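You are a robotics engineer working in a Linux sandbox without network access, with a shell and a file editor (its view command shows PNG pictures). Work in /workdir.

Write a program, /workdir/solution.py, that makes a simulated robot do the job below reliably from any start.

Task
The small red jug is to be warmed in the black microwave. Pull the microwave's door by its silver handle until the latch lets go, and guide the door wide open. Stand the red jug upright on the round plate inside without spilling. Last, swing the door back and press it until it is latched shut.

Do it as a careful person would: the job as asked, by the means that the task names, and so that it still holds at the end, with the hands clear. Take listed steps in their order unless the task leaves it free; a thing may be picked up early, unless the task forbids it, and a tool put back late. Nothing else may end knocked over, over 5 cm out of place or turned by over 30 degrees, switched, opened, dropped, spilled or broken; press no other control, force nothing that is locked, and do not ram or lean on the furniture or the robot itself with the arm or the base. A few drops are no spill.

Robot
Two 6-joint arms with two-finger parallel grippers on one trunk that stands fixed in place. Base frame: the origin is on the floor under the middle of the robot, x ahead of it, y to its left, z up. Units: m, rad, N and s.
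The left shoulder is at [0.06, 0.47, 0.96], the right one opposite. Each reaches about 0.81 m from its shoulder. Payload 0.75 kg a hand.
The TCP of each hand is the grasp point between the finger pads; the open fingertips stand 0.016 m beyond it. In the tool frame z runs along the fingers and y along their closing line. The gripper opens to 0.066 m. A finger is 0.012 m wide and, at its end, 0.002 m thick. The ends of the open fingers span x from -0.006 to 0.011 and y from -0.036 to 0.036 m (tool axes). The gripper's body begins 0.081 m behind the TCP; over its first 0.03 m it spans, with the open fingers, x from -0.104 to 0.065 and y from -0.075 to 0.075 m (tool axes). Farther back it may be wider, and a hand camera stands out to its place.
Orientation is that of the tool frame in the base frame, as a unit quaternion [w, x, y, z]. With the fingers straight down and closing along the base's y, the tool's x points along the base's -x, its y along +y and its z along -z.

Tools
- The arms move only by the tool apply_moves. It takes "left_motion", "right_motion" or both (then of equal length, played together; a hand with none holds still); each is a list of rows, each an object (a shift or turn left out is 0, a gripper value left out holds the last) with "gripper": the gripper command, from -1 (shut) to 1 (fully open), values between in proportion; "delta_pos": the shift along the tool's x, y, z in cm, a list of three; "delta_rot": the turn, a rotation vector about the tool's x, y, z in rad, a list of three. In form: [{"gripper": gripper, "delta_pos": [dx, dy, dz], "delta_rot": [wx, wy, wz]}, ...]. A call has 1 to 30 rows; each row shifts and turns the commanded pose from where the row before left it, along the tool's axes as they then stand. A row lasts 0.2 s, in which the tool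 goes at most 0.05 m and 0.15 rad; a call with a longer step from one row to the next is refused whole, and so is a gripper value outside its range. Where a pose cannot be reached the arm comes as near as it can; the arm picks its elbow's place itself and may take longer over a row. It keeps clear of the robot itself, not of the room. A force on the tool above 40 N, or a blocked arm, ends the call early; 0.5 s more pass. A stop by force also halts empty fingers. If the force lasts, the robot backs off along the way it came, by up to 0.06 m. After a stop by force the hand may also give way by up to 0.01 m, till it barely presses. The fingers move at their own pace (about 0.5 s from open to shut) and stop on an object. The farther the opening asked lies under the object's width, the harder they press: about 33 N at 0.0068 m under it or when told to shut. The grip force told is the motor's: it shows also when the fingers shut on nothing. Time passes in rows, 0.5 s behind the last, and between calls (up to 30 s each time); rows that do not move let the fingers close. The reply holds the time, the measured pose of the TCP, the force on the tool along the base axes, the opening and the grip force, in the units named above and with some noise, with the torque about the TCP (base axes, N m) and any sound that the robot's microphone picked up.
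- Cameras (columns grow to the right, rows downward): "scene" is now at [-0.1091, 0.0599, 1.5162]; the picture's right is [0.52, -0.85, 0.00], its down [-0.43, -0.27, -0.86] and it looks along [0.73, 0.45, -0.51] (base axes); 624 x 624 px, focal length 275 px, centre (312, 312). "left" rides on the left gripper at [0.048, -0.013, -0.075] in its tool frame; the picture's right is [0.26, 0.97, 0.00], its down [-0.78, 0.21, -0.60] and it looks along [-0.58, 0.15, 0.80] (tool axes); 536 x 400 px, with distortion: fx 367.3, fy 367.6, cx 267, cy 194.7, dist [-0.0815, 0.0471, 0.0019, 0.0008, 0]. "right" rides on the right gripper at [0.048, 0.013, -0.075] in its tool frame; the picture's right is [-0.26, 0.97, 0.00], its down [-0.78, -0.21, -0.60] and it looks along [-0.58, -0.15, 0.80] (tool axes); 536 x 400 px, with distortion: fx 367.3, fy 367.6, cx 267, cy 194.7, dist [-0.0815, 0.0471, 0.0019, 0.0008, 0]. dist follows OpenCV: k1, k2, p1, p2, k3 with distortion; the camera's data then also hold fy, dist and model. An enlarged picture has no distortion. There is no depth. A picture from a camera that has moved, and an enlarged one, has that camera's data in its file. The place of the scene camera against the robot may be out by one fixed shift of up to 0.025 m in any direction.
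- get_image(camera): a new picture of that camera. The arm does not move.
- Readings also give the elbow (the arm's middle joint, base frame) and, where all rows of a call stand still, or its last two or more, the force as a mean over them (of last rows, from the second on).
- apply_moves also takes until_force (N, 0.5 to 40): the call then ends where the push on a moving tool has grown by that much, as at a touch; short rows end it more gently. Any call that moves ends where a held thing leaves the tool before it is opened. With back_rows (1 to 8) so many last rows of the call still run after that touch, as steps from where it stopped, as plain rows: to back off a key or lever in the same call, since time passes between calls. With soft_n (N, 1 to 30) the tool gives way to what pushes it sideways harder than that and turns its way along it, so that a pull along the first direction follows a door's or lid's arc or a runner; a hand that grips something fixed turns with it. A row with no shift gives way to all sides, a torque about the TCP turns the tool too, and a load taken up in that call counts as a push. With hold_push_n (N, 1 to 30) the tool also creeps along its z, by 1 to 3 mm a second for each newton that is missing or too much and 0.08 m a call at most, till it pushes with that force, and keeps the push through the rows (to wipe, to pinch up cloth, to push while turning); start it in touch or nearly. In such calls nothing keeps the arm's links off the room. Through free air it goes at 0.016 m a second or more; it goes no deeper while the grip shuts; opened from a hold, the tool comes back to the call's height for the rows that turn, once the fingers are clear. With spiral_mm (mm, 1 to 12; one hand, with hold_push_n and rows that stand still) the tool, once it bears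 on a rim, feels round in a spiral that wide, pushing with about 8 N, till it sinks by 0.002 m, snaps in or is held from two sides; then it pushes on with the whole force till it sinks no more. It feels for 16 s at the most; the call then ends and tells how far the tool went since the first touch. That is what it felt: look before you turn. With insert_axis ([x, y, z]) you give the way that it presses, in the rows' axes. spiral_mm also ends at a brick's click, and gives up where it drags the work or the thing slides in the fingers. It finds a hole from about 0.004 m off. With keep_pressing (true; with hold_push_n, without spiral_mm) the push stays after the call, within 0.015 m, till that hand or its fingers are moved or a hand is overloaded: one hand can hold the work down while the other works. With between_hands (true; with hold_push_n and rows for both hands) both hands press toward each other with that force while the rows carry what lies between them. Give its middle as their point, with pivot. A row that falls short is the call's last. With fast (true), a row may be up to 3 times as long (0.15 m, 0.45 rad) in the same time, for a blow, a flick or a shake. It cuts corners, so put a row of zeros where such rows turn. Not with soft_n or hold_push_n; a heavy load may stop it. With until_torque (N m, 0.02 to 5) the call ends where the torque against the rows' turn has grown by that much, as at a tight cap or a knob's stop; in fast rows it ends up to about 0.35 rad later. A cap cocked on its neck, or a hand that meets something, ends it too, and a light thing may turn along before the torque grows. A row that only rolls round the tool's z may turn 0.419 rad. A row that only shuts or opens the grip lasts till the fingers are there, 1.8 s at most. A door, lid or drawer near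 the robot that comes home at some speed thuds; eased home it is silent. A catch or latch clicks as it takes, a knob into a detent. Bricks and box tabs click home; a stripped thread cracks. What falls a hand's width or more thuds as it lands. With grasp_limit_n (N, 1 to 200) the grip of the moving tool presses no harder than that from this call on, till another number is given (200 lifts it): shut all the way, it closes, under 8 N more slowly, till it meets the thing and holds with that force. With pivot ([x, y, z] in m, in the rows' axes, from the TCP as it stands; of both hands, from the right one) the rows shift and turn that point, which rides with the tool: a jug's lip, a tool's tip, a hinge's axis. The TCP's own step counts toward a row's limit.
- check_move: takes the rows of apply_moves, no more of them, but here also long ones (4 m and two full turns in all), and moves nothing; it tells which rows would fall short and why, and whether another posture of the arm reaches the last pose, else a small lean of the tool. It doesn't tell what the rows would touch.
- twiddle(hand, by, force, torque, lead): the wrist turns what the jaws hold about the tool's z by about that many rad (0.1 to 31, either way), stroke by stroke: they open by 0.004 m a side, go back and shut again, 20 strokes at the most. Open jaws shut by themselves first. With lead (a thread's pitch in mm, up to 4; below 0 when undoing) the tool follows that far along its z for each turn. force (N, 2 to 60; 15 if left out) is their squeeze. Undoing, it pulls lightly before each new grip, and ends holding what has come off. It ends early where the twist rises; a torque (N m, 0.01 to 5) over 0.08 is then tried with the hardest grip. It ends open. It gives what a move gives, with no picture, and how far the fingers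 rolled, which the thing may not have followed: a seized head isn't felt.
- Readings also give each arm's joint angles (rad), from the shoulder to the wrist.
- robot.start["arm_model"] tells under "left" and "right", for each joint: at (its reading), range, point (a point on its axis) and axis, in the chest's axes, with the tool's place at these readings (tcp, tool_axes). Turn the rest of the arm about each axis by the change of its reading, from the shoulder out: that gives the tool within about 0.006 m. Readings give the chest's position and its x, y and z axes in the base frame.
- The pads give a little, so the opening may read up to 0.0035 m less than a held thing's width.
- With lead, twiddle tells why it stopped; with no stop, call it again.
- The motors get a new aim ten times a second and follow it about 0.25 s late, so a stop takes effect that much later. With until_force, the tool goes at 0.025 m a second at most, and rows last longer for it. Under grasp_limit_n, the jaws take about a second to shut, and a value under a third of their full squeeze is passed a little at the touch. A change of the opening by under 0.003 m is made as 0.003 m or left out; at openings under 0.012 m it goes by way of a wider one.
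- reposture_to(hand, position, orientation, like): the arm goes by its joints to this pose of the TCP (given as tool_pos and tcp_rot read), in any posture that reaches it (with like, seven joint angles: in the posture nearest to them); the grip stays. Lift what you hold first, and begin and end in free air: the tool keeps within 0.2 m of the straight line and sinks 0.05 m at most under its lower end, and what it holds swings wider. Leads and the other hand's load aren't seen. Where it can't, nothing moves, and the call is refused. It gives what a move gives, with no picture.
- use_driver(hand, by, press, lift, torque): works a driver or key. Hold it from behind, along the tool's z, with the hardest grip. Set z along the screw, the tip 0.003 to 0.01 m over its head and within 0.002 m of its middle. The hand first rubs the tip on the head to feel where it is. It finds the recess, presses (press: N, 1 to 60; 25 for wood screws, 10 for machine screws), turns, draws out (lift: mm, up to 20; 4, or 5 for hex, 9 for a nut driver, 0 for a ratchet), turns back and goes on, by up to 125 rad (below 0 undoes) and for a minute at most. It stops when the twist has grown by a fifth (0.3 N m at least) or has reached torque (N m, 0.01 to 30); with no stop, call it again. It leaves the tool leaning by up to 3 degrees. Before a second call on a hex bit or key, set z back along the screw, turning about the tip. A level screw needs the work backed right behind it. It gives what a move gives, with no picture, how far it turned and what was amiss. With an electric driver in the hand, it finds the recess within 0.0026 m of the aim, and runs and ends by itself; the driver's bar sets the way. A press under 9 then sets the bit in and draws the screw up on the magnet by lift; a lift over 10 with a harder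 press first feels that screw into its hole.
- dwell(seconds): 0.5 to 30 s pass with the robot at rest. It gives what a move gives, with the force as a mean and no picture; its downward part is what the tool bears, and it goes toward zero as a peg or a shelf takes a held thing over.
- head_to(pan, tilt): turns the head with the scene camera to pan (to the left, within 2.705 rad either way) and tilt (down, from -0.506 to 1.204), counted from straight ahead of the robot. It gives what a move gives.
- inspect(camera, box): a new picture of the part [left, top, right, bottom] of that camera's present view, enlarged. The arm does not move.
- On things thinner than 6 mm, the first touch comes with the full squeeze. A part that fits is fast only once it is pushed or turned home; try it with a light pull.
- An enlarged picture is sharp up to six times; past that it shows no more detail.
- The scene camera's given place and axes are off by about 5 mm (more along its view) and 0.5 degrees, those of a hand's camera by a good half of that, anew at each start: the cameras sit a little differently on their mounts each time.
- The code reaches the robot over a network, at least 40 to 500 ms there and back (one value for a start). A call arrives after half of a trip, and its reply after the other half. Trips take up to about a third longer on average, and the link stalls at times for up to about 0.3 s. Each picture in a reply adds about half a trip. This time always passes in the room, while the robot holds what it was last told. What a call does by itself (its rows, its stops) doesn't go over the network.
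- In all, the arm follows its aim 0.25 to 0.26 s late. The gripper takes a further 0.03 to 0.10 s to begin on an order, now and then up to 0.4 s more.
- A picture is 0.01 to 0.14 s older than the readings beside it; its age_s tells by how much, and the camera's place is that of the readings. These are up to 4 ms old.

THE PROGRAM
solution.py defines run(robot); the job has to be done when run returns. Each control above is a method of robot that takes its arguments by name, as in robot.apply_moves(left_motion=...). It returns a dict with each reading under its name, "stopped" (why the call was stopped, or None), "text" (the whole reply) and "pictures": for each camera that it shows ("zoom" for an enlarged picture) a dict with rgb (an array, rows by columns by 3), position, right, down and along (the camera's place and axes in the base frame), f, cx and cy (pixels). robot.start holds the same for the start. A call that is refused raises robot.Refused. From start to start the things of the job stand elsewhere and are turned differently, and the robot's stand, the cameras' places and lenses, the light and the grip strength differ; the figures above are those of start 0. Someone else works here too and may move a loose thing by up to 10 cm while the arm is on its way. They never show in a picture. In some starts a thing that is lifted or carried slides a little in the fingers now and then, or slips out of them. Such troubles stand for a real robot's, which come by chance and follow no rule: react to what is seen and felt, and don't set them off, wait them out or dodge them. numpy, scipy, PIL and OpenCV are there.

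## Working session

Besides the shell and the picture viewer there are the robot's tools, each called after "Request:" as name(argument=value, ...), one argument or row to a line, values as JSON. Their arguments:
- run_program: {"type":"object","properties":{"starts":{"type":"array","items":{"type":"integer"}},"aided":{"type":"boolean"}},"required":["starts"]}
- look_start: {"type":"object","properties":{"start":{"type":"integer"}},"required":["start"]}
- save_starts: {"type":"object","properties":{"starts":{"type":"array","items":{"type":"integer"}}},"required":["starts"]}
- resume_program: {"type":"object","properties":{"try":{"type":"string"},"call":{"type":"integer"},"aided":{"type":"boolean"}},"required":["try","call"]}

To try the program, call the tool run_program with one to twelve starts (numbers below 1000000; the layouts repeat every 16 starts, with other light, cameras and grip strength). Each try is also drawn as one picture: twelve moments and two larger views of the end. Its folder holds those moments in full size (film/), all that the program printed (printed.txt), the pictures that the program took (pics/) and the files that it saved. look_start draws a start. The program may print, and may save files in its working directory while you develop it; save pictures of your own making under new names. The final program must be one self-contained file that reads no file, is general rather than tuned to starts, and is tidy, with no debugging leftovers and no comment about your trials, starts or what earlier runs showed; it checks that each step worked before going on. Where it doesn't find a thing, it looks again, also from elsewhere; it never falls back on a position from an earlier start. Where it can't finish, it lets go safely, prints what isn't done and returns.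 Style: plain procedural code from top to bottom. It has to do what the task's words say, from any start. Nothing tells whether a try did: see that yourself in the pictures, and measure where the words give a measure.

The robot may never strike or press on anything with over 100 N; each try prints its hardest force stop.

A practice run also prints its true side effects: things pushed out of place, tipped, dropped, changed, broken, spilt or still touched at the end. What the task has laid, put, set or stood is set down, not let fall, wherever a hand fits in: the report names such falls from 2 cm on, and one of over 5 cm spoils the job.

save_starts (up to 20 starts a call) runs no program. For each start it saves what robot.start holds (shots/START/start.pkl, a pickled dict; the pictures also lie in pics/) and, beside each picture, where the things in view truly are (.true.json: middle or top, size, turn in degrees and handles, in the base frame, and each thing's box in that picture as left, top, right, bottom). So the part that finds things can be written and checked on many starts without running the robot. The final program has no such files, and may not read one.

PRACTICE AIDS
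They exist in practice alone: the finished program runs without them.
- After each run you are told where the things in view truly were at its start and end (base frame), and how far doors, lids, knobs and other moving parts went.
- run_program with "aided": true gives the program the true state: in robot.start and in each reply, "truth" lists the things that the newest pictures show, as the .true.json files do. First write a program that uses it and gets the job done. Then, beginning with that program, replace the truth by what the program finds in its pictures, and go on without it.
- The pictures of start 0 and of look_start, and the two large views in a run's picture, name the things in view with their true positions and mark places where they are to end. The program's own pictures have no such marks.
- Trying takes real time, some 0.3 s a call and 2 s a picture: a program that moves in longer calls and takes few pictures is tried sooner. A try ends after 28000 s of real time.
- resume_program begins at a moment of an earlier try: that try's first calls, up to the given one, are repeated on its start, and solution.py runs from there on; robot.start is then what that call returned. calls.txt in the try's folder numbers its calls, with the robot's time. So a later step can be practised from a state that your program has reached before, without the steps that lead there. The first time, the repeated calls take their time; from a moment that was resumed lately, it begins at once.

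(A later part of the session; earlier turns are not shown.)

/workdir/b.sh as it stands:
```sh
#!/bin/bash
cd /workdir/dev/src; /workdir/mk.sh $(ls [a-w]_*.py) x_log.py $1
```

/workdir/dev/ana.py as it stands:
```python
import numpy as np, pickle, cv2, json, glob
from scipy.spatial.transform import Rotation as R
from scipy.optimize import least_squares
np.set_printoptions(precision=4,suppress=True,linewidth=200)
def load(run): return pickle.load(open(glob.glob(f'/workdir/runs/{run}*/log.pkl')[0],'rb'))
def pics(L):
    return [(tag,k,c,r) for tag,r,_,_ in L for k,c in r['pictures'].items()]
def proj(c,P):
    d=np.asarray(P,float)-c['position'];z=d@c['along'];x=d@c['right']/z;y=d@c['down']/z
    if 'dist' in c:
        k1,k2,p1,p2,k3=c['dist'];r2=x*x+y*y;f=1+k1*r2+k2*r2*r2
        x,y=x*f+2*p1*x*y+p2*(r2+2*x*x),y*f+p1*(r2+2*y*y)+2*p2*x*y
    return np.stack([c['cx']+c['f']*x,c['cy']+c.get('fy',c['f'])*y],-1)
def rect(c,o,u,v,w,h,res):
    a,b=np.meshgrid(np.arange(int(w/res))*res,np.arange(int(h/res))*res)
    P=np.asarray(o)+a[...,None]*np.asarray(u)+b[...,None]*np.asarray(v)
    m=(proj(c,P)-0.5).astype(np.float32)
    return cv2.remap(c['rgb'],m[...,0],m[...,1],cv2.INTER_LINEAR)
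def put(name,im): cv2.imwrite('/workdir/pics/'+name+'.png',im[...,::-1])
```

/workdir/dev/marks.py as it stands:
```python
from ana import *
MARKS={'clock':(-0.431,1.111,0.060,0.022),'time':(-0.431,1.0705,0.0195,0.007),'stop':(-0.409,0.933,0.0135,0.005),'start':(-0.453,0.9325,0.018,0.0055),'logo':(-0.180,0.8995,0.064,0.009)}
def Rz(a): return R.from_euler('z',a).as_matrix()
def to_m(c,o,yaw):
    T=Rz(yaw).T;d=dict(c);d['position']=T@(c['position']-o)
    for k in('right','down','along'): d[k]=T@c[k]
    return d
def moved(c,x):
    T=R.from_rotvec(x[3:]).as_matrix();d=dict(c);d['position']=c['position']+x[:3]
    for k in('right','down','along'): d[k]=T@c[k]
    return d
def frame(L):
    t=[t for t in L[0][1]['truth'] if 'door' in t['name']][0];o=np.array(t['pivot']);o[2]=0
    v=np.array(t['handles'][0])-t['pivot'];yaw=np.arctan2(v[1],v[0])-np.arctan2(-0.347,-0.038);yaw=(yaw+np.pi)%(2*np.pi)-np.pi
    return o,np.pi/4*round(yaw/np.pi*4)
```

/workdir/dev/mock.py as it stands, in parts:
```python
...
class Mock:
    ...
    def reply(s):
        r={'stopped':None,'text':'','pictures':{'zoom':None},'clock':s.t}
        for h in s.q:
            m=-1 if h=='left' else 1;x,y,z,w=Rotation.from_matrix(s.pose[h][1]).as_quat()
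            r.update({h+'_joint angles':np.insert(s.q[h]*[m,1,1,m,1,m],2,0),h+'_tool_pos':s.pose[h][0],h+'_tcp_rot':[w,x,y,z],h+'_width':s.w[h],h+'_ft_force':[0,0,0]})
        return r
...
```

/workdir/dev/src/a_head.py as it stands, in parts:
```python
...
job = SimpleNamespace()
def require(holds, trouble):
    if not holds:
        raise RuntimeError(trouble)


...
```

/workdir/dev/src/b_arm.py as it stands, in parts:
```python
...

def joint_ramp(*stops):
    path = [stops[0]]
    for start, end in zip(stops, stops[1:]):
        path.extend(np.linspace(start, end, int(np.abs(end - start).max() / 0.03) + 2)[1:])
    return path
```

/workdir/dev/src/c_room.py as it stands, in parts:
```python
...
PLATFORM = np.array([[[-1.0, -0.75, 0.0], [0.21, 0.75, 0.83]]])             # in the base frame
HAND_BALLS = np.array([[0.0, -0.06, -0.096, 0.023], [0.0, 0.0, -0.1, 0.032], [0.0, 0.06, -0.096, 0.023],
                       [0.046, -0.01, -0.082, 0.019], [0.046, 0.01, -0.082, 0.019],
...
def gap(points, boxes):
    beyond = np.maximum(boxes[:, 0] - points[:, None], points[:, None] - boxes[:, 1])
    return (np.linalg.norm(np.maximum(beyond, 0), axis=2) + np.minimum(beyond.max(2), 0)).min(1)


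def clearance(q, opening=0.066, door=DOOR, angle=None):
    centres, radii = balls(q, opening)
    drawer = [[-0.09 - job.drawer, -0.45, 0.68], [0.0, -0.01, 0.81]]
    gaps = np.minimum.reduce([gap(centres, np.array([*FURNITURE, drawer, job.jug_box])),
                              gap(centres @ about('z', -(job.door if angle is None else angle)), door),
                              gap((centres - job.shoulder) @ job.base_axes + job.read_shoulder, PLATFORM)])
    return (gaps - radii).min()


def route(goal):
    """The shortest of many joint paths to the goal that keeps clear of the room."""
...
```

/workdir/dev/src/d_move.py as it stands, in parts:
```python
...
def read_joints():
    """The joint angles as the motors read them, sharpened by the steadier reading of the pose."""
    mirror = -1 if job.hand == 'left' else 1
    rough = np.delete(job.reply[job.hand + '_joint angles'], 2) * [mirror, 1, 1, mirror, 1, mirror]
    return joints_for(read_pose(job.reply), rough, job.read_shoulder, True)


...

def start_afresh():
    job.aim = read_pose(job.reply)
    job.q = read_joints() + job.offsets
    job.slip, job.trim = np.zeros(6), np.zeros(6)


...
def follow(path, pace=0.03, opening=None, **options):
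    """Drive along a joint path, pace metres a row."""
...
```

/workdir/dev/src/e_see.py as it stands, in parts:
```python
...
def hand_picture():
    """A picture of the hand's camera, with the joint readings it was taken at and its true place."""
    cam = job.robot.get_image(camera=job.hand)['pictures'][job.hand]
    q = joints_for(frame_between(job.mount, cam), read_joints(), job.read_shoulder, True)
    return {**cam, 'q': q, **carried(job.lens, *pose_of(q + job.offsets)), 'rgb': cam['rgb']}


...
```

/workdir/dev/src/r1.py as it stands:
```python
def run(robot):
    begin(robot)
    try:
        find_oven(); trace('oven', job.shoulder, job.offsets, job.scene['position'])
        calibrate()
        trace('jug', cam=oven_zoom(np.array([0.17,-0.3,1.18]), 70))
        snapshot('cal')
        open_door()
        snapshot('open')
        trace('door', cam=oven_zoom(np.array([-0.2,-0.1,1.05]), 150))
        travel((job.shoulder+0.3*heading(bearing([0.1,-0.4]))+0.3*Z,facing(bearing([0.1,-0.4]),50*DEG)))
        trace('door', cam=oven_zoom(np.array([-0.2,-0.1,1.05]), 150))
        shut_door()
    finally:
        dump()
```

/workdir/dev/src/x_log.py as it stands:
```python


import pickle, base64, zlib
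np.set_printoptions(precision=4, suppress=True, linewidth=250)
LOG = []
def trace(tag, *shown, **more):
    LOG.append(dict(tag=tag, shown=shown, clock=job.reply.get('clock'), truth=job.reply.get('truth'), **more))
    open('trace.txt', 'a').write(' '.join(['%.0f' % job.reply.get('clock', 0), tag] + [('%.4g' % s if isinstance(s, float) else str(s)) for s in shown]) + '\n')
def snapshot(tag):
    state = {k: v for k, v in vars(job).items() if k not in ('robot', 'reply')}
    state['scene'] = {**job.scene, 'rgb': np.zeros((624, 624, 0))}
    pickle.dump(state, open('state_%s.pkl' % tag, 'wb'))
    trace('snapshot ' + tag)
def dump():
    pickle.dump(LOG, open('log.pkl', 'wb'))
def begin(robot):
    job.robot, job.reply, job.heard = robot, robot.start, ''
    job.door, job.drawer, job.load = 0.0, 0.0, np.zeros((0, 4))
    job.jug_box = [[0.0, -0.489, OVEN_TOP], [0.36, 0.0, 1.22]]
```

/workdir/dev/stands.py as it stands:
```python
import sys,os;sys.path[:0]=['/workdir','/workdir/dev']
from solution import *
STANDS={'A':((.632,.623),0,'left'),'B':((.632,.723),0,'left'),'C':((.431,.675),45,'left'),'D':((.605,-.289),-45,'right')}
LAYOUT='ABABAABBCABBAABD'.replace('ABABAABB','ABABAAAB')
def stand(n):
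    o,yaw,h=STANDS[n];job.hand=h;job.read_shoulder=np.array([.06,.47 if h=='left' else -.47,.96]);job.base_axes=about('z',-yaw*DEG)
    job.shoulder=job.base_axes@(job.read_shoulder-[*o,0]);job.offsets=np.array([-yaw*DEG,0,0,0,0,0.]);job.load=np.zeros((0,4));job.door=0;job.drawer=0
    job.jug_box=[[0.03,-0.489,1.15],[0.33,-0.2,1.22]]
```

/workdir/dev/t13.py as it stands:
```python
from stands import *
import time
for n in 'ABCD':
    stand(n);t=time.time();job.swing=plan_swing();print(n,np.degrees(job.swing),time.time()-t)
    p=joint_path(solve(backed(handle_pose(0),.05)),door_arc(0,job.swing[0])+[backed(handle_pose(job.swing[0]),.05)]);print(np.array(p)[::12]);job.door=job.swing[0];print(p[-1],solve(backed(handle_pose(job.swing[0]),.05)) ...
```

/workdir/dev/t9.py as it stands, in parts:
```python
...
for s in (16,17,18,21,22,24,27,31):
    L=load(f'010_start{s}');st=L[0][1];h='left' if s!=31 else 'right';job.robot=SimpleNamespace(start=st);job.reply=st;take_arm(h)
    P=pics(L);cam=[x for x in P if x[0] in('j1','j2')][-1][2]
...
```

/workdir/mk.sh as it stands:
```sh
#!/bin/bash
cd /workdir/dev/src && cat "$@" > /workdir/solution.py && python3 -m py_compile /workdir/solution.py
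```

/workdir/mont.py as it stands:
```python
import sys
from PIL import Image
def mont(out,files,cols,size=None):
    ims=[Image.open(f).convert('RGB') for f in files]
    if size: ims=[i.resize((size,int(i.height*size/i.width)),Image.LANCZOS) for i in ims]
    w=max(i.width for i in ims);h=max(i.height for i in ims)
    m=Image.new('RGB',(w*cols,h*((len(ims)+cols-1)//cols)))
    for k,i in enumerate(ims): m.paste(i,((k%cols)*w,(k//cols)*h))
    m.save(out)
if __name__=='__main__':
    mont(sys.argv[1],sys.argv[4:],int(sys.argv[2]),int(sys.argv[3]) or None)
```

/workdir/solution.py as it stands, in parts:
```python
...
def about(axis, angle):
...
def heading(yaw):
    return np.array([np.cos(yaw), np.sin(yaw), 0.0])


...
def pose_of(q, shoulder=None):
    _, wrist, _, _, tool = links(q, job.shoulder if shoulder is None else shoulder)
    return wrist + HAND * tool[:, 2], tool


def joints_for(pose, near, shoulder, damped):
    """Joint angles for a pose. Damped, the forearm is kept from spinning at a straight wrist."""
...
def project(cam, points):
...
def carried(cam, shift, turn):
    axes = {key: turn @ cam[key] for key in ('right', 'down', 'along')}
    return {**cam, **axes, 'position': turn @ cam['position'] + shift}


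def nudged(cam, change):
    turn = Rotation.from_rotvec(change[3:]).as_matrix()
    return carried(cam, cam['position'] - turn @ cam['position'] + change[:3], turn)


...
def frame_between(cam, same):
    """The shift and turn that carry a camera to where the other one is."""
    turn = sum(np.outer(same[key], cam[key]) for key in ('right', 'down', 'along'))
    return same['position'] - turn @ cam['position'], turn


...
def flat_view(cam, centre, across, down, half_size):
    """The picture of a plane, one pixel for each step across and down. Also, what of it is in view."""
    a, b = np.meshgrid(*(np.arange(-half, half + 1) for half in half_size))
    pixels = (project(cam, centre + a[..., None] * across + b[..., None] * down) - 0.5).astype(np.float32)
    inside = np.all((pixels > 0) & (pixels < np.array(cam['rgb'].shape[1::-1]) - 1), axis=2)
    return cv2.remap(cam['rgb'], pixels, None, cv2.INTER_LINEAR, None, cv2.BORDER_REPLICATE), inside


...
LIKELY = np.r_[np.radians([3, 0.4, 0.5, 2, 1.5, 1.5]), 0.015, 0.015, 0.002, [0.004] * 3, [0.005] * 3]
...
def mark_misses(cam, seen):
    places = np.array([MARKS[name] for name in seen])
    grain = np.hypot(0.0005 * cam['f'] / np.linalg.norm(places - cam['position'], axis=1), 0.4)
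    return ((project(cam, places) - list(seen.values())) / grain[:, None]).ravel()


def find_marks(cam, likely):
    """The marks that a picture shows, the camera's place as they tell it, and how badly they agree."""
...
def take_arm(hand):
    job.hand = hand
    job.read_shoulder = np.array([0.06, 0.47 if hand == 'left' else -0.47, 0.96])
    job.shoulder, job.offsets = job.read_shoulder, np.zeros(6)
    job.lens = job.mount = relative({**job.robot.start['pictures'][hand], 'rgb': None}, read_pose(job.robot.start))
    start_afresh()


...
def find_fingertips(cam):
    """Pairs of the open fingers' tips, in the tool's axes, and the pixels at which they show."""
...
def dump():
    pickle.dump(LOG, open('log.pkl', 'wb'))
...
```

Request:
run_program(
  starts=[21,17,24,31],
  aided=true,
)

```text
start 21: the program ran to its end; ended at 101 s after 53 calls; force stops 0; side effects: none; picture: runs/017_start21/film.png
truly, at the start (base frame, m): microwave door middle [0.646, 0.436, 1.011], turned to 0.0 degrees (shut 0.0, open 100.0); starter culture jug middle [0.833, 0.187, 1.183], turned 143.0 degrees; microwave time dial middle [0.621, 0.192, 1.017], turned to -0.0 degrees (shut 0.0, open 330.0); microwave stop button middle [0.63, 0.214, 0.909], slid to -0.0 (shut 0.0, open 0.002); microwave start button middle [0.63, 0.17, 0.909], slid to -0.0 (shut 0.0, open 0.002)
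truly, at the end (base frame, m): microwave door middle [0.646, 0.436, 1.011], turned to -0.0 degrees (shut 0.0, open 100.0); starter culture jug middle [0.833, 0.187, 1.183], turned 143.0 degrees; microwave plate top [0.826, 0.428, 0.912], turned -90.0 degrees; microwave time dial middle [0.621, 0.192, 1.017], turned to -0.0 degrees (shut 0.0, open 330.0); microwave stop button middle [0.63, 0.214, 0.909], slid to -0.0 (shut 0.0, open 0.002); microwave start button middle [0.63, 0.17, 0.909], slid to -0.0 (shut 0.0, open 0.002); microwave turntable middle [0.826, 0.428, 0.908], turned to 0.0 degrees (shut 0.0, open 90.0); first sideboard drawer middle [0.749, 0.39, 0.721], slid to 0.0 (shut 0.0, open 0.32); rice cooker heat dial middle [0.711, -0.12, 0.912], turned to 210.0 degrees (shut 210.0, open 0.0)
truly, parts that move: microwave door turns from 0 (shut) to 100 (open) degrees: 0 at the start, 0 to 91.7 on the way, -0 at the end; microwave time dial turns from 0 (shut) to 330 (open) degrees: -0 at the start, -0 to -0 on the way, -0 at the end; microwave stop button slides from 0 (shut) to 2 (open) mm: -0 at the start, -0 to -0 on the way, -0 at the end; microwave start button slides from 0 (shut) to 2 (open) mm: -0 at the start, -0 to -0 on the way, -0 at the end; rice cooker heat dial turns from 210 (shut) to 0 (open) degrees: 210 at the start, 210 to 210 on the way, 210 at the end; microwave turntable turns from 0 (shut) to 90 (open) degrees: 0 at the start, 0 to 0 on the way, 0 at the end; second sideboard drawer slides from 0 (shut) to 320 (open) mm: 0 at the start, 0 to 0 on the way, 0 at the end; first sideboard drawer slides from 0 (shut) to 320 (open) mm: 0 at the start, 0 to 0 on the way, 0 at the end

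start 17: the program ran to its end; ended at 118 s after 53 calls; force stops 0; side effects: none; picture: runs/017_start17/film.png
truly, at the start (base frame, m): microwave door middle [0.646, 0.536, 1.011], turned to 0.0 degrees (shut 0.0, open 100.0); starter culture jug middle [0.854, 0.368, 1.183], turned -21.0 degrees; microwave time dial middle [0.621, 0.292, 1.017], turned to -0.0 degrees (shut 0.0, open 330.0); microwave stop button middle [0.63, 0.314, 0.909], slid to -0.0 (shut 0.0, open 0.002); microwave start button middle [0.63, 0.27, 0.909], slid to -0.0 (shut 0.0, open 0.002)
truly, at the end (base frame, m): microwave door middle [0.646, 0.536, 1.011], turned to -0.0 degrees (shut 0.0, open 100.0); starter culture jug middle [0.854, 0.368, 1.183], turned -21.0 degrees; microwave plate top [0.826, 0.528, 0.912], turned -90.0 degrees; microwave time dial middle [0.621, 0.292, 1.017], turned to -0.0 degrees (shut 0.0, open 330.0); microwave stop button middle [0.63, 0.314, 0.909], slid to -0.0 (shut 0.0, open 0.002); microwave start button middle [0.63, 0.27, 0.909], slid to -0.0 (shut 0.0, open 0.002); microwave turntable middle [0.826, 0.528, 0.908], turned to 0.0 degrees (shut 0.0, open 90.0); first sideboard drawer middle [0.749, 0.49, 0.721], slid to 0.0 (shut 0.0, open 0.32); rice cooker heat dial middle [0.711, -0.02, 0.912], turned to 210.0 degrees (shut 210.0, open 0.0)
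truly, parts that move: microwave door turns from 0 (shut) to 100 (open) degrees: 0 at the start, 0 to 92.1 on the way, -0 at the end; microwave time dial turns from 0 (shut) to 330 (open) degrees: -0 at the start, -0 to -0 on the way, -0 at the end; microwave stop button slides from 0 (shut) to 2 (open) mm: -0 at the start, -0 to -0 on the way, -0 at the end; microwave start button slides from 0 (shut) to 2 (open) mm: -0 at the start, -0 to -0 on the way, -0 at the end; rice cooker heat dial turns from 210 (shut) to 0 (open) degrees: 210 at the start, 210 to 210 on the way, 210 at the end; microwave turntable turns from 0 (shut) to 90 (open) degrees: 0 at the start, 0 to 0 on the way, 0 at the end; second sideboard drawer slides from 0 (shut) to 320 (open) mm: 0 at the start, 0 to 0 on the way, 0 at the end; first sideboard drawer slides from 0 (shut) to 320 (open) mm: 0 at the start, 0 to 0 on the way, 0 at the end

start 24: the program crashed; ended at 21 s after 14 calls; force stops 0; side effects: none; picture: runs/017_start24/film.png
truly, at the start (base frame, m): microwave door middle [0.573, 0.553, 1.011], turned to 0.0 degrees (shut 0.0, open 100.0); starter culture jug middle [0.724, 0.496, 1.183], turned 109.0 degrees
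truly, at the end (base frame, m): microwave door middle [0.573, 0.553, 1.011], turned to 0.0 degrees (shut 0.0, open 100.0); starter culture jug middle [0.724, 0.496, 1.183], turned 109.0 degrees; microwave time dial middle [0.728, 0.362, 1.017], turned to -0.0 degrees (shut 0.0, open 330.0); microwave stop button middle [0.719, 0.384, 0.909], slid to -0.0 (shut 0.0, open 0.002); microwave start button middle [0.75, 0.353, 0.909], slid to -0.0 (shut 0.0, open 0.002); rice cooker heat dial middle [1.012, 0.206, 0.912], turned to 210.0 degrees (shut 210.0, open 0.0)
truly, parts that move: microwave door turns from 0 (shut) to 100 (open) degrees: 0 at the start, 0 to 0 on the way, 0 at the end; microwave time dial turns from 0 (shut) to 330 (open) degrees: -0 at the start, -0 to -0 on the way, -0 at the end; microwave stop button slides from 0 (shut) to 2 (open) mm: -0 at the start, -0 to -0 on the way, -0 at the end; microwave start button slides from 0 (shut) to 2 (open) mm: -0 at the start, -0 to -0 on the way, -0 at the end; microwave turntable turns from 0 (shut) to 90 (open) degrees: 0 at the start, 0 to 0 on the way, 0 at the end; first sideboard drawer slides from 0 (shut) to 320 (open) mm: 0 at the start, 0 to 0 on the way, 0 at the end; rice cooker heat dial turns from 210 (shut) to 0 (open) degrees: 210 at the start, 210 to 210 on the way, 210 at the end
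Traceback (most recent call last):
  File "solution.py", line 703, in run
    calibrate()
    ~~~~~~~~~^^
  File "solution.py", line 555, in calibrate
    require(follow(route(q), 0.04), 'the arm was stopped on its way')
    ~~~~~~~^^^^^^^^^^^^^^^^^^^^^^^^^^^^^^^^^^^^^^^^^^^^^^^^^^^^^^^^^^
  File "solution.py", line 20, in require
    raise RuntimeError(trouble)
RuntimeError: the arm was stopped on its way

start 31: the program crashed; ended at 12 s after 6 calls; force stops 0; side effects: none; picture: runs/017_start31/film.png
truly, at the start (base frame, m): microwave door middle [0.482, -0.431, 1.011], turned to 0.0 degrees (shut 0.0, open 100.0); starter culture jug middle [0.425, -0.621, 1.183], turned 41.0 degrees; microwave plate top [0.604, -0.565, 0.912], turned -135.0 degrees; microwave time dial middle [0.291, -0.586, 1.017], turned to -0.0 degrees (shut 0.0, open 330.0); microwave stop button middle [0.313, -0.577, 0.909], slid to -0.0 (shut 0.0, open 0.002); microwave start button middle [0.282, -0.608, 0.909], slid to -0.0 (shut 0.0, open 0.002); microwave turntable middle [0.604, -0.565, 0.908], turned to 0.0 degrees (shut 0.0, open 90.0)
truly, at the end (base frame, m): microwave door middle [0.482, -0.431, 1.011], turned to 0.0 degrees (shut 0.0, open 100.0); starter culture jug middle [0.425, -0.621, 1.183], turned 41.0 degrees; microwave time dial middle [0.291, -0.586, 1.017], turned to -0.0 degrees (shut 0.0, open 330.0); microwave stop button middle [0.313, -0.577, 0.909], slid to -0.0 (shut 0.0, open 0.002); microwave start button middle [0.282, -0.608, 0.909], slid to -0.0 (shut 0.0, open 0.002); rice cooker heat dial middle [0.135, -0.87, 0.912], turned to 210.0 degrees (shut 210.0, open 0.0)
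truly, parts that move: microwave door turns from 0 (shut) to 100 (open) degrees: 0 at the start, 0 to 0 on the way, 0 at the end; microwave time dial turns from 0 (shut) to 330 (open) degrees: -0 at the start, -0 to -0 on the way, -0 at the end; microwave stop button slides from 0 (shut) to 2 (open) mm: -0 at the start, -0 to -0 on the way, -0 at the end; microwave start button slides from 0 (shut) to 2 (open) mm: -0 at the start, -0 to -0 on the way, -0 at the end; microwave turntable turns from 0 (shut) to 90 (open) degrees: 0 at the start, 0 to 0 on the way, 0 at the end; rice cooker heat dial turns from 210 (shut) to 0 (open) degrees: 210 at the start, 210 to 210 on the way, 210 at the end
Traceback (most recent call last):
  File "solution.py", line 703, in run
    calibrate()
    ~~~~~~~~~^^
  File "solution.py", line 555, in calibrate
    require(follow(route(q), 0.04), 'the arm was stopped on its way')
    ~~~~~~~^^^^^^^^^^^^^^^^^^^^^^^^^^^^^^^^^^^^^^^^^^^^^^^^^^^^^^^^^^
  File "solution.py", line 20, in require
    raise RuntimeError(trouble)
RuntimeError: the arm was stopped on its way
```

```bash
cd /workdir; for d in $(ls -d runs/017_*); do echo $d; grep -v '^ ' $d/trace.txt | cut -c1-200 ; done
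```

```text
runs/017_start17
7 oven [-0.585  -0.2425  0.96  ] [-0.0145  0.      0.      0.      0.      0.    ] [-0.7702 -0.6333  1.5156]
16 view [-0.23, -0.43, 1.02] ['clock', 'time', 'keys', 'logo'] 0.8642
18 view [-0.28, -0.36, 1.04] ['clock', 'time', 'keys', 'logo'] 0.3425
22 view [-0.16, -0.18, 1.08] ['clock', 'time', 'logo'] 0.1436
27 view [-0.14, -0.54, 0.97] ['clock', 'time', 'keys', 'logo'] 0.06188
31 view [-0.2, -0.54, 1.21] ['clock', 'time', 'keys', 'logo'] 0.09536
37 view [-0.16, -0.35, 1.04] ['clock', 'time', 'keys'] 0.09715
44 tips 2
44 calibrated 10.34 [ 0.5303  0.0436  0.1854  1.2609 -2.1863 -1.3332] [-0.5782 -0.2539  0.9613] [ 0.0004  0.0018 -0.0027  0.0039  0.0044 -0.0004] [ 0.6  0.3  0.2  0.1  0.5  0.1 -0.2  0.   0.1  0.3 -0.
44 jug
44 snapshot cal
44 swing [92. 45. 20. 40.]
56 handle 0 0.0116 [0.0012 0.0012 0.0004]
60 pulled 8.081 0.0116  [15.5, -6.3, 1.7]
68 swung 92.11 0.0117  [-7.0, -18.2, -9.3] [ 0.0002 -0.      0.0011]
72 snapshot open
72 door
80 door
97 handle 92.11 0.0116 [0.0007 0.001  0.    ]
110 press 0.004 1.17 0.0116  [-28.9, 5.5, 3.2]
112 press 0.008 0.5132 0.0116 heard: click [-28.0, 3.4, 4.1]
112 pressed 0.5132 0.0116 heard: click [-28.0, 3.4, 4.1]
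runs/017_start21
7 oven [-0.5613 -0.1387  0.96  ] [0.0017 0.     0.     0.     0.     0.    ] [-0.7298 -0.5424  1.5139]
15 view [-0.23, -0.43, 1.02] ['clock', 'time', 'keys', 'logo'] 1.481
16 view [-0.28, -0.36, 1.04] ['clock', 'time', 'keys', 'logo'] 0.2877
19 view [-0.16, -0.18, 1.08] ['clock', 'time', 'logo'] 0.2684
24 view [-0.14, -0.54, 0.97] ['clock', 'time', 'keys', 'logo'] 0.06743
28 view [-0.2, -0.54, 1.21] ['clock', 'time', 'keys', 'logo'] 0.06839
32 view [-0.16, -0.35, 1.04] ['clock', 'time', 'keys'] 0.1052
36 tips 2
36 calibrated 17.86 [-0.7612  0.2938  0.0365  1.8835 -0.8072  0.3755] [-0.5731 -0.1531  0.9625] [-0.0081  0.0009  0.0076 -0.0005  0.0068 -0.0011] [ 0.1 -0.1 -0.3 -0.4  0.1 -0.5 -0.4 -0.3  0.3  1.  -0.
36 jug
36 snapshot cal
36 swing [92. 45. 20. 40.]
44 handle 0 0.0117 [0.0004 0.0001 0.0016]
48 pulled 7.878 0.0117  [14.8, -9.1, 3.4]
58 swung 92.17 0.0117  [0.6, 10.3, 12.9] [ 0.0002 -0.      0.0023]
62 snapshot open
62 door
69 door
85 handle 92.17 0.0117 [-0.0004 -0.0003  0.0003]
96 press 0.004 0.5594 0.0117 heard: click [-19.4, 7.9, 1.4]
96 pressed 0.5594 0.0117 heard: click [-19.4, 7.9, 1.4]
runs/017_start24
6 oven [-0.4028  0.1113  0.96  ] [-0.775  0.     0.     0.     0.     0.   ] [-0.8189 -0.0851  1.5069]
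13 view [-0.23, -0.43, 1.02] ['clock', 'time', 'keys', 'logo'] 1.362
15 view [-0.28, -0.36, 1.04] ['clock', 'time', 'keys', 'logo'] 0.04992
17 view [-0.16, -0.18, 1.08] [] inf
18 view [-0.16, -0.35, 1.04] ['clock', 'time', 'keys'] 0.1457
runs/017_start31
6 oven [-0.269  -0.5236  0.96  ] [0.7827 0.     0.     0.     0.     0.    ] [-0.6807 -0.3414  1.4921]
```

```bash
cd /workdir
tail -4 runs/017_start24/calls.txt; tail -3 runs/017_start31/calls.txt; python3 mont.py pics/m.png 2 800 runs/017_start24/film/11*.png runs/017_start31/film/11*.png
```

```text
11 16.9 s get_image
12 18.5 s apply_moves
13 18.7 s get_image
14 20.6 s apply_moves
4 7.5 s get_image
5 7.6 s inspect
6 11.6 s apply_moves
```

View /workdir/pics/m.png

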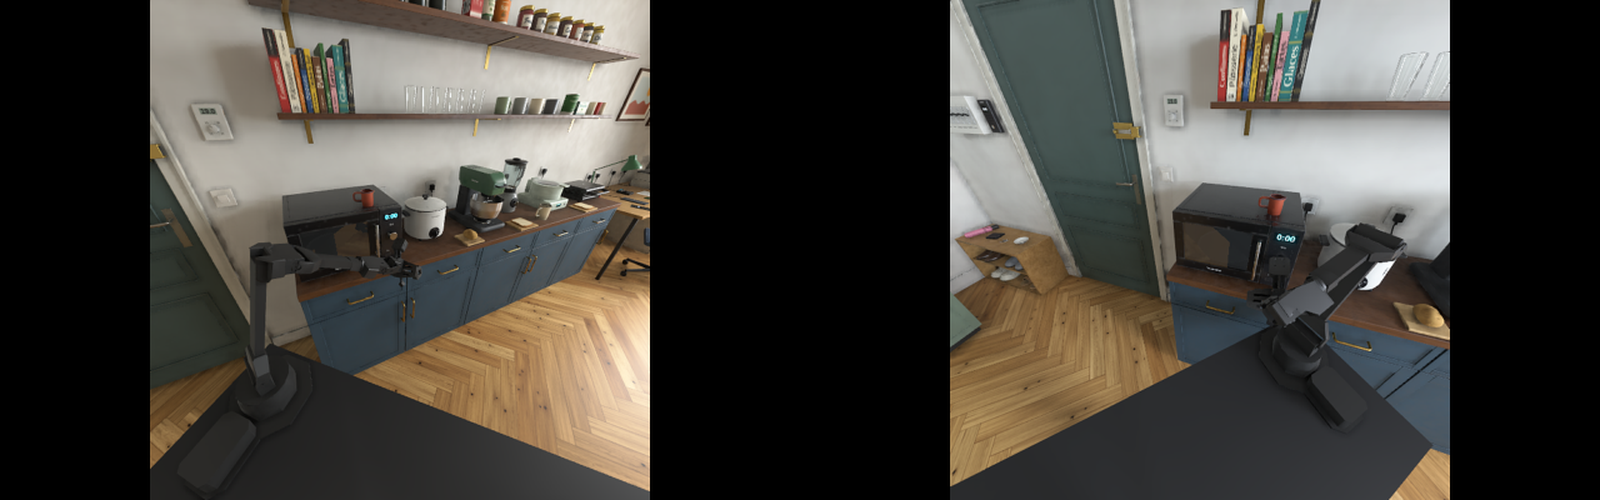

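```bash
cd /workdir/dev/src; python3 - <<'E'
s=open('d_move.py').read()
s=s.replace('''        start_afresh()
        return False
    return True
''','''        trace('cut', job.reply['stopped'], [l for l in job.reply['text'].splitlines() if 'reach' in l or 'stop' in l], len(rows), job.q, read_joints() + job.offsets)
        start_afresh()
        return False
    return True
''')
open('d_move.py','w').write(s)
E
cd /workdir; ./b.sh r1.py
```

```text
(no output)
```

Request:
run_program(
  starts=[24,31],
  aided=true,
)

```text
start 24: the program crashed; ended at 21 s after 14 calls; force stops 0; side effects: none; picture: runs/018_start24/film.png
truly, at the start (base frame, m): microwave door middle [0.573, 0.553, 1.011], turned to 0.0 degrees (shut 0.0, open 100.0); starter culture jug middle [0.724, 0.496, 1.183], turned 109.0 degrees
truly, at the end (base frame, m): microwave door middle [0.573, 0.553, 1.011], turned to 0.0 degrees (shut 0.0, open 100.0); starter culture jug middle [0.724, 0.496, 1.183], turned 109.0 degrees; microwave time dial middle [0.728, 0.362, 1.017], turned to -0.0 degrees (shut 0.0, open 330.0); microwave stop button middle [0.719, 0.384, 0.909], slid to -0.0 (shut 0.0, open 0.002); microwave start button middle [0.75, 0.353, 0.909], slid to -0.0 (shut 0.0, open 0.002); rice cooker heat dial middle [1.012, 0.206, 0.912], turned to 210.0 degrees (shut 210.0, open 0.0)
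truly, parts that move: microwave door turns from 0 (shut) to 100 (open) degrees: 0 at the start, 0 to 0 on the way, 0 at the end; microwave time dial turns from 0 (shut) to 330 (open) degrees: -0 at the start, -0 to -0 on the way, -0 at the end; microwave stop button slides from 0 (shut) to 2 (open) mm: -0 at the start, -0 to -0 on the way, -0 at the end; microwave start button slides from 0 (shut) to 2 (open) mm: -0 at the start, -0 to -0 on the way, -0 at the end; microwave turntable turns from 0 (shut) to 90 (open) degrees: 0 at the start, 0 to 0 on the way, 0 at the end; first sideboard drawer slides from 0 (shut) to 320 (open) mm: 0 at the start, 0 to 0 on the way, 0 at the end; rice cooker heat dial turns from 210 (shut) to 0 (open) degrees: 210 at the start, 210 to 210 on the way, 210 at the end
Traceback (most recent call last):
  File "solution.py", line 704, in run
    calibrate()
    ~~~~~~~~~^^
  File "solution.py", line 556, in calibrate
    require(follow(route(q), 0.04), 'the arm was stopped on its way')
    ~~~~~~~^^^^^^^^^^^^^^^^^^^^^^^^^^^^^^^^^^^^^^^^^^^^^^^^^^^^^^^^^^
  File "solution.py", line 20, in require
    raise RuntimeError(trouble)
RuntimeError: the arm was stopped on its way

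start 31: the program crashed; ended at 12 s after 6 calls; force stops 0; side effects: none; picture: runs/018_start31/film.png
truly, at the start (base frame, m): microwave door middle [0.482, -0.431, 1.011], turned to 0.0 degrees (shut 0.0, open 100.0); starter culture jug middle [0.425, -0.621, 1.183], turned 41.0 degrees; microwave plate top [0.604, -0.565, 0.912], turned -135.0 degrees; microwave time dial middle [0.291, -0.586, 1.017], turned to -0.0 degrees (shut 0.0, open 330.0); microwave stop button middle [0.313, -0.577, 0.909], slid to -0.0 (shut 0.0, open 0.002); microwave start button middle [0.282, -0.608, 0.909], slid to -0.0 (shut 0.0, open 0.002); microwave turntable middle [0.604, -0.565, 0.908], turned to 0.0 degrees (shut 0.0, open 90.0)
truly, at the end (base frame, m): microwave door middle [0.482, -0.431, 1.011], turned to 0.0 degrees (shut 0.0, open 100.0); starter culture jug middle [0.425, -0.621, 1.183], turned 41.0 degrees; microwave plate top [0.604, -0.565, 0.912], turned -135.0 degrees; microwave time dial middle [0.291, -0.586, 1.017], turned to -0.0 degrees (shut 0.0, open 330.0); microwave stop button middle [0.313, -0.577, 0.909], slid to -0.0 (shut 0.0, open 0.002); microwave start button middle [0.282, -0.608, 0.909], slid to -0.0 (shut 0.0, open 0.002); rice cooker heat dial middle [0.135, -0.87, 0.912], turned to 210.0 degrees (shut 210.0, open 0.0)
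truly, parts that move: microwave door turns from 0 (shut) to 100 (open) degrees: 0 at the start, 0 to 0 on the way, 0 at the end; microwave time dial turns from 0 (shut) to 330 (open) degrees: -0 at the start, -0 to -0 on the way, -0 at the end; microwave stop button slides from 0 (shut) to 2 (open) mm: -0 at the start, -0 to -0 on the way, -0 at the end; microwave start button slides from 0 (shut) to 2 (open) mm: -0 at the start, -0 to -0 on the way, -0 at the end; microwave turntable turns from 0 (shut) to 90 (open) degrees: 0 at the start, 0 to 0 on the way, 0 at the end; rice cooker heat dial turns from 210 (shut) to 0 (open) degrees: 210 at the start, 210 to 210 on the way, 210 at the end
Traceback (most recent call last):
  File "solution.py", line 704, in run
    calibrate()
    ~~~~~~~~~^^
  File "solution.py", line 556, in calibrate
    require(follow(route(q), 0.04), 'the arm was stopped on its way')
    ~~~~~~~^^^^^^^^^^^^^^^^^^^^^^^^^^^^^^^^^^^^^^^^^^^^^^^^^^^^^^^^^^
  File "solution.py", line 20, in require
    raise RuntimeError(trouble)
RuntimeError: the arm was stopped on its way
```

```bash
cd /workdir; for d in $(ls -d runs/018_*); do echo $d; grep cut $d/trace.txt | cut -c1-600 ; done
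```

```text
runs/018_start24
21 cut None ["left hand out of reach, approached as far as the arm can: row 6 (row 6: the arm can't take that pose from this posture; short by 0.009 m and 0.105 rad)"] 11 [-1.2509  0.4341  2.0785 -0.7318 -0.8847  0.4106] [-1.2559  0.3165  1.8117  0.3086  0.0554 -0.6503]
runs/018_start31
12 cut None ["right hand out of reach, approached as far as the arm can: row 16 (row 16: the arm would meet the robot's body; short by 0.006 m and 0.105 rad)"] 16 [ 2.5733 -0.657   2.5656 -0.5835  2.007   2.4542] [ 2.4432 -0.644   2.5163 -0.5678  2.0057  2.3492]
```

```bash
cd /workdir/dev/src; python3 - <<'E'
s=open('b_arm.py').read()
s=s[:s.index('def joint_ramp')]+'''def joint_ramp(*stops):
    """Joint angles from stop to stop. The forearm rolls only while the wrist is bent."""
    path = [stops[0]]
    for start, end in zip(stops, stops[1:]):
        ramp = np.linspace(start, end, int(np.abs(end - start).max() / 0.025) + 2)[1:]
        bent = np.cumsum(np.clip(np.abs(ramp[:, 4]) - 0.25, 0.001, 0.3))
        ramp[:, 3::2] = start[3::2] + np.outer(bent / bent[-1], (end - start)[3::2])
        path.extend(ramp)
    return path
'''
open('b_arm.py','w').write(s)
s=open('c_room.py').read()
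s=s.replace('''    return (gaps - radii).min()
''','''    own_foot = gap(centres[:-12] - job.shoulder, FOOT) - radii[:-12]
    return min((gaps - radii).min(), own_foot.min())
''').replace('''HAND_BALLS =''','''FOOT = np.array([[[-0.06, -0.06, -0.15], [0.06, 0.06, 0.08]]])              # round the shoulder
HAND_BALLS =''')
open('c_room.py','w').write(s)
s=open('f_oven.py').read()
s=s.replace('''        require(follow(route(q), 0.04), 'the arm was stopped on its way')
        cam = hand_picture()
        seen,''','''        follow(route(q), 0.04)
        cam = hand_picture()
        seen,''')
open('f_oven.py','w').write(s)
E
cd /workdir; ./b.sh r1.py; cd dev; python3 t13.py | grep -A0 '^[A-D]'; cat > t14.py <<'E'
from stands import *
import pickle
from marks import load,pics,frame,put
tiles=[]
for s in (16,17,18,21,22,24,27,31):
    L=load(f'010_start{s}')
    for tag,k,c,r in pics(L):
        if tag in('jug',):
            im=c['rgb'][212:412,212:412];f=im.astype(np.float32);d=(f[...,0]-f[...,1]);rr=d/(f[...,0]+f[...,1]+10)
            tiles.append(np.vstack([im,np.dstack([np.clip(d*2,0,255)]*3).astype(np.uint8),np.dstack([np.clip(rr*500,0,255)]*3).astype(np.uint8)]))
row=np.hstack(tiles);tiles=[]
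for s in (16,17,18,21,22,24,27,31):
    L=load(f'010_start{s}');c=[x for x in pics(L) if x[0]=='j1'][0][2]
    im=cv2.resize(c['rgb'][0:300,130:430],(200,200),interpolation=cv2.INTER_AREA);f=im.astype(np.float32);d=(f[...,0]-f[...,1]);rr=d/(f[...,0]+f[...,1]+10)
    tiles.append(np.vstack([im,np.dstack([np.clip(d*2,0,255)]*3).astype(np.uint8),np.dstack([np.clip(rr*500,0,255)]*3).astype(np.uint8)]))
put('a',np.vstack([row,np.hstack(tiles)]))
E
python3 t14.py
```

```text
A [92. 45. 20. 40.] 0.008646249771118164
--
B [92. 45. 20. 40.] 0.007670879364013672
--
C [86. 45. 10. 80.] 1.3584051132202148
--
D [80. 45. 20. 90.] 2.541041612625122
```

View /workdir/pics/a.png

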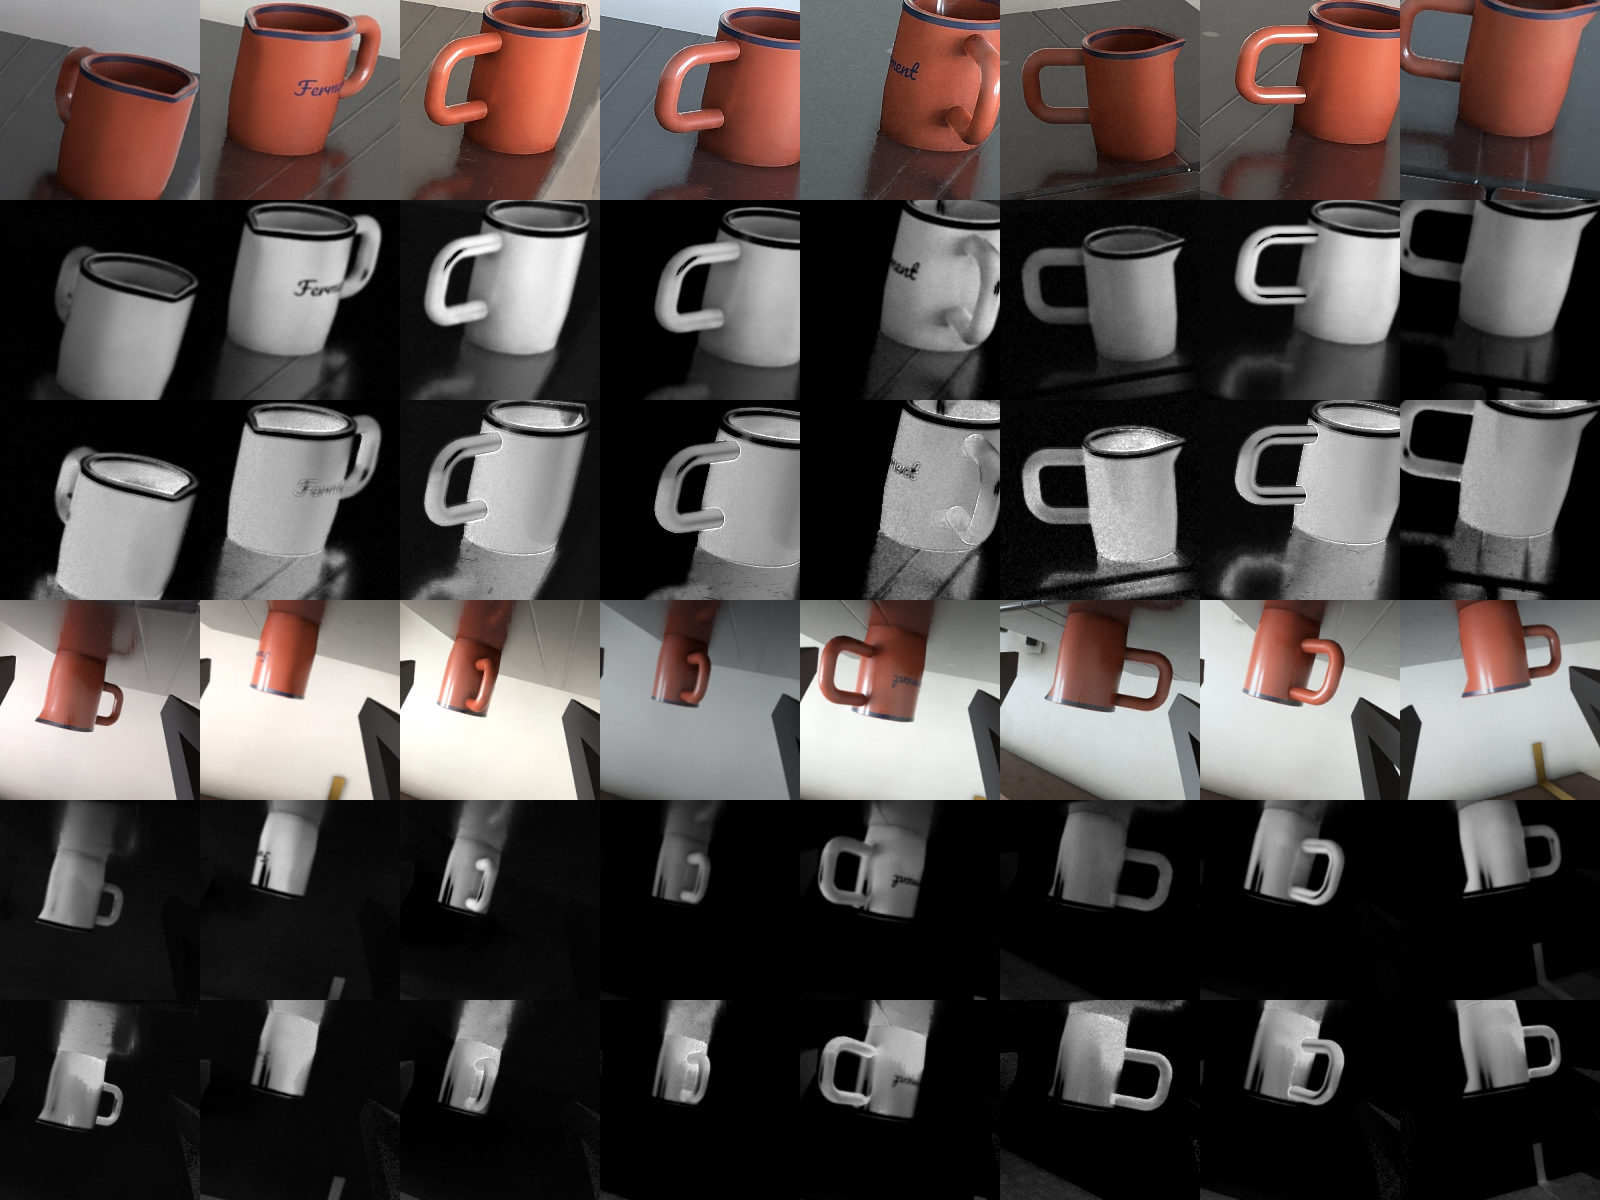

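```bash
cd /workdir/dev; cat > jugdata.py <<'E'
from stands import *
import solution as S,pickle
from marks import load,pics,frame,put
D=[]
for s in (16,17,18,21,22,24,27,31):
    L=load(f'010_start{s}');st=L[0][1];h='left' if s!=31 else 'right';job.robot=SimpleNamespace(start=st);job.reply=st;take_arm(h)
    P=pics(L);o,yaw=frame(L);zoom=[x for x in P if x[0]=='front'][0][2];T=about('z',-yaw)
    seen,fit,cost=find_marks(carried(zoom,-T@o,T),np.array([0.02,0.02,0.012,0.008,0.008,0.008]));F=frame_between(zoom,fit)
    t=[t for t in st['truth'] if 'jug' in t['name']][0];jy=np.radians(t['yaw'])-yaw;c=T@(np.array(t['centre'])-o)-0.017*heading(jy);c[2]=1.15
    base=np.r_[-yaw,np.zeros(5),T@(job.read_shoulder-o),np.zeros(6)];job.offsets=base[:6];job.shoulder=base[6:9]
    def hp(cam):
        q=joints_for(frame_between(job.mount,cam),np.zeros(6),job.read_shoulder,False);return q
    views=[]
    for tag,k,cam,r in P:
        if tag[0]=='v':
            q=hp(cam);sn,_,cs=find_marks({**carried(job.mount,*pose_of(q+job.offsets)),'rgb':cam['rgb']},np.array([.015]*3+[.04]*3))
            if len(sn)>1 and cs<15: views.append((q,sn))
    tips=find_fingertips([x for x in P if x[0] in('j1','j2')][-1][2]);LK=LIKELY.copy();LK[6:9]=.001
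    def misses(e):
        of,sh,ch=np.split(base+e*LK,[6,9]);lens=nudged(job.mount,ch)
        return np.concatenate([mark_misses(carried(lens,*pose_of(q+of,sh)),sn) for q,sn in views]+[(project(lens,t)-p)/1.2 for t,p in tips]+[e])
    f=least_squares(misses,np.zeros(15),loss='soft_l1');of,sh,ch=np.split(base+f.x*LK,[6,9]);lens=nudged(job.mount,ch)
    V={tag:({**carried(lens,*pose_of(hp(cam)+of,sh)),'rgb':cam['rgb']} if k!='zoom' else carried(cam,*F)) for tag,k,cam,r in P if tag[0]=='j'}
    print(s,len(seen),round(cost,1),len(views),round(f.cost,1),c,np.degrees(jy));D.append((s,c,jy,V))
pickle.dump(D,open('jugs.pkl','wb'))
tiles=[]
for s,c,jy,V in D:
    if s in (24,27,31):
        row=[]
        for t in ('jug','j1'):
            im,_=flat_view(V[t],c+.035*Z+.015*heading(jy),.0002*heading(jy),-.0002*Z,(300,225));im=im.copy()
            for k in range(-4,8): cv2.line(im,(225+50*k,0),(225+50*k,450),(0,255,0) if k==0 else (0,120,0))
            for k in range(0,8): cv2.line(im,(0,400-50*k),(600,400-50*k),(0,255,0) if k==0 else (0,120,0))
            row.append(im)
        tiles.append(np.vstack(row))
put('a',np.hstack(tiles))
E
python3 jugdata.py
```

```text
16 4 0.7 6 12.6 [ 0.1646 -0.4535  1.15  ] 38.0
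17 4 1.8 7 10.9 [ 0.2061 -0.3489  1.15  ] -21.0
18 4 0.5 6 11.5 [ 0.1798 -0.456   1.15  ] 144.0
21 4 1.1 6 8.2 [ 0.2146 -0.4462  1.15  ] 143.0
22 4 1.1 6 9.9 [ 0.1614 -0.366   1.15  ] -148.0
24 4 0.7 4 5.6 [ 0.0732 -0.349   1.15  ] 64.0
27 4 0.8 7 170.7 [ 0.1678 -0.4272  1.15  ] 134.0
31 4 1.5 2 3.2 [ 0.1063 -0.379   1.15  ] 86.0
```

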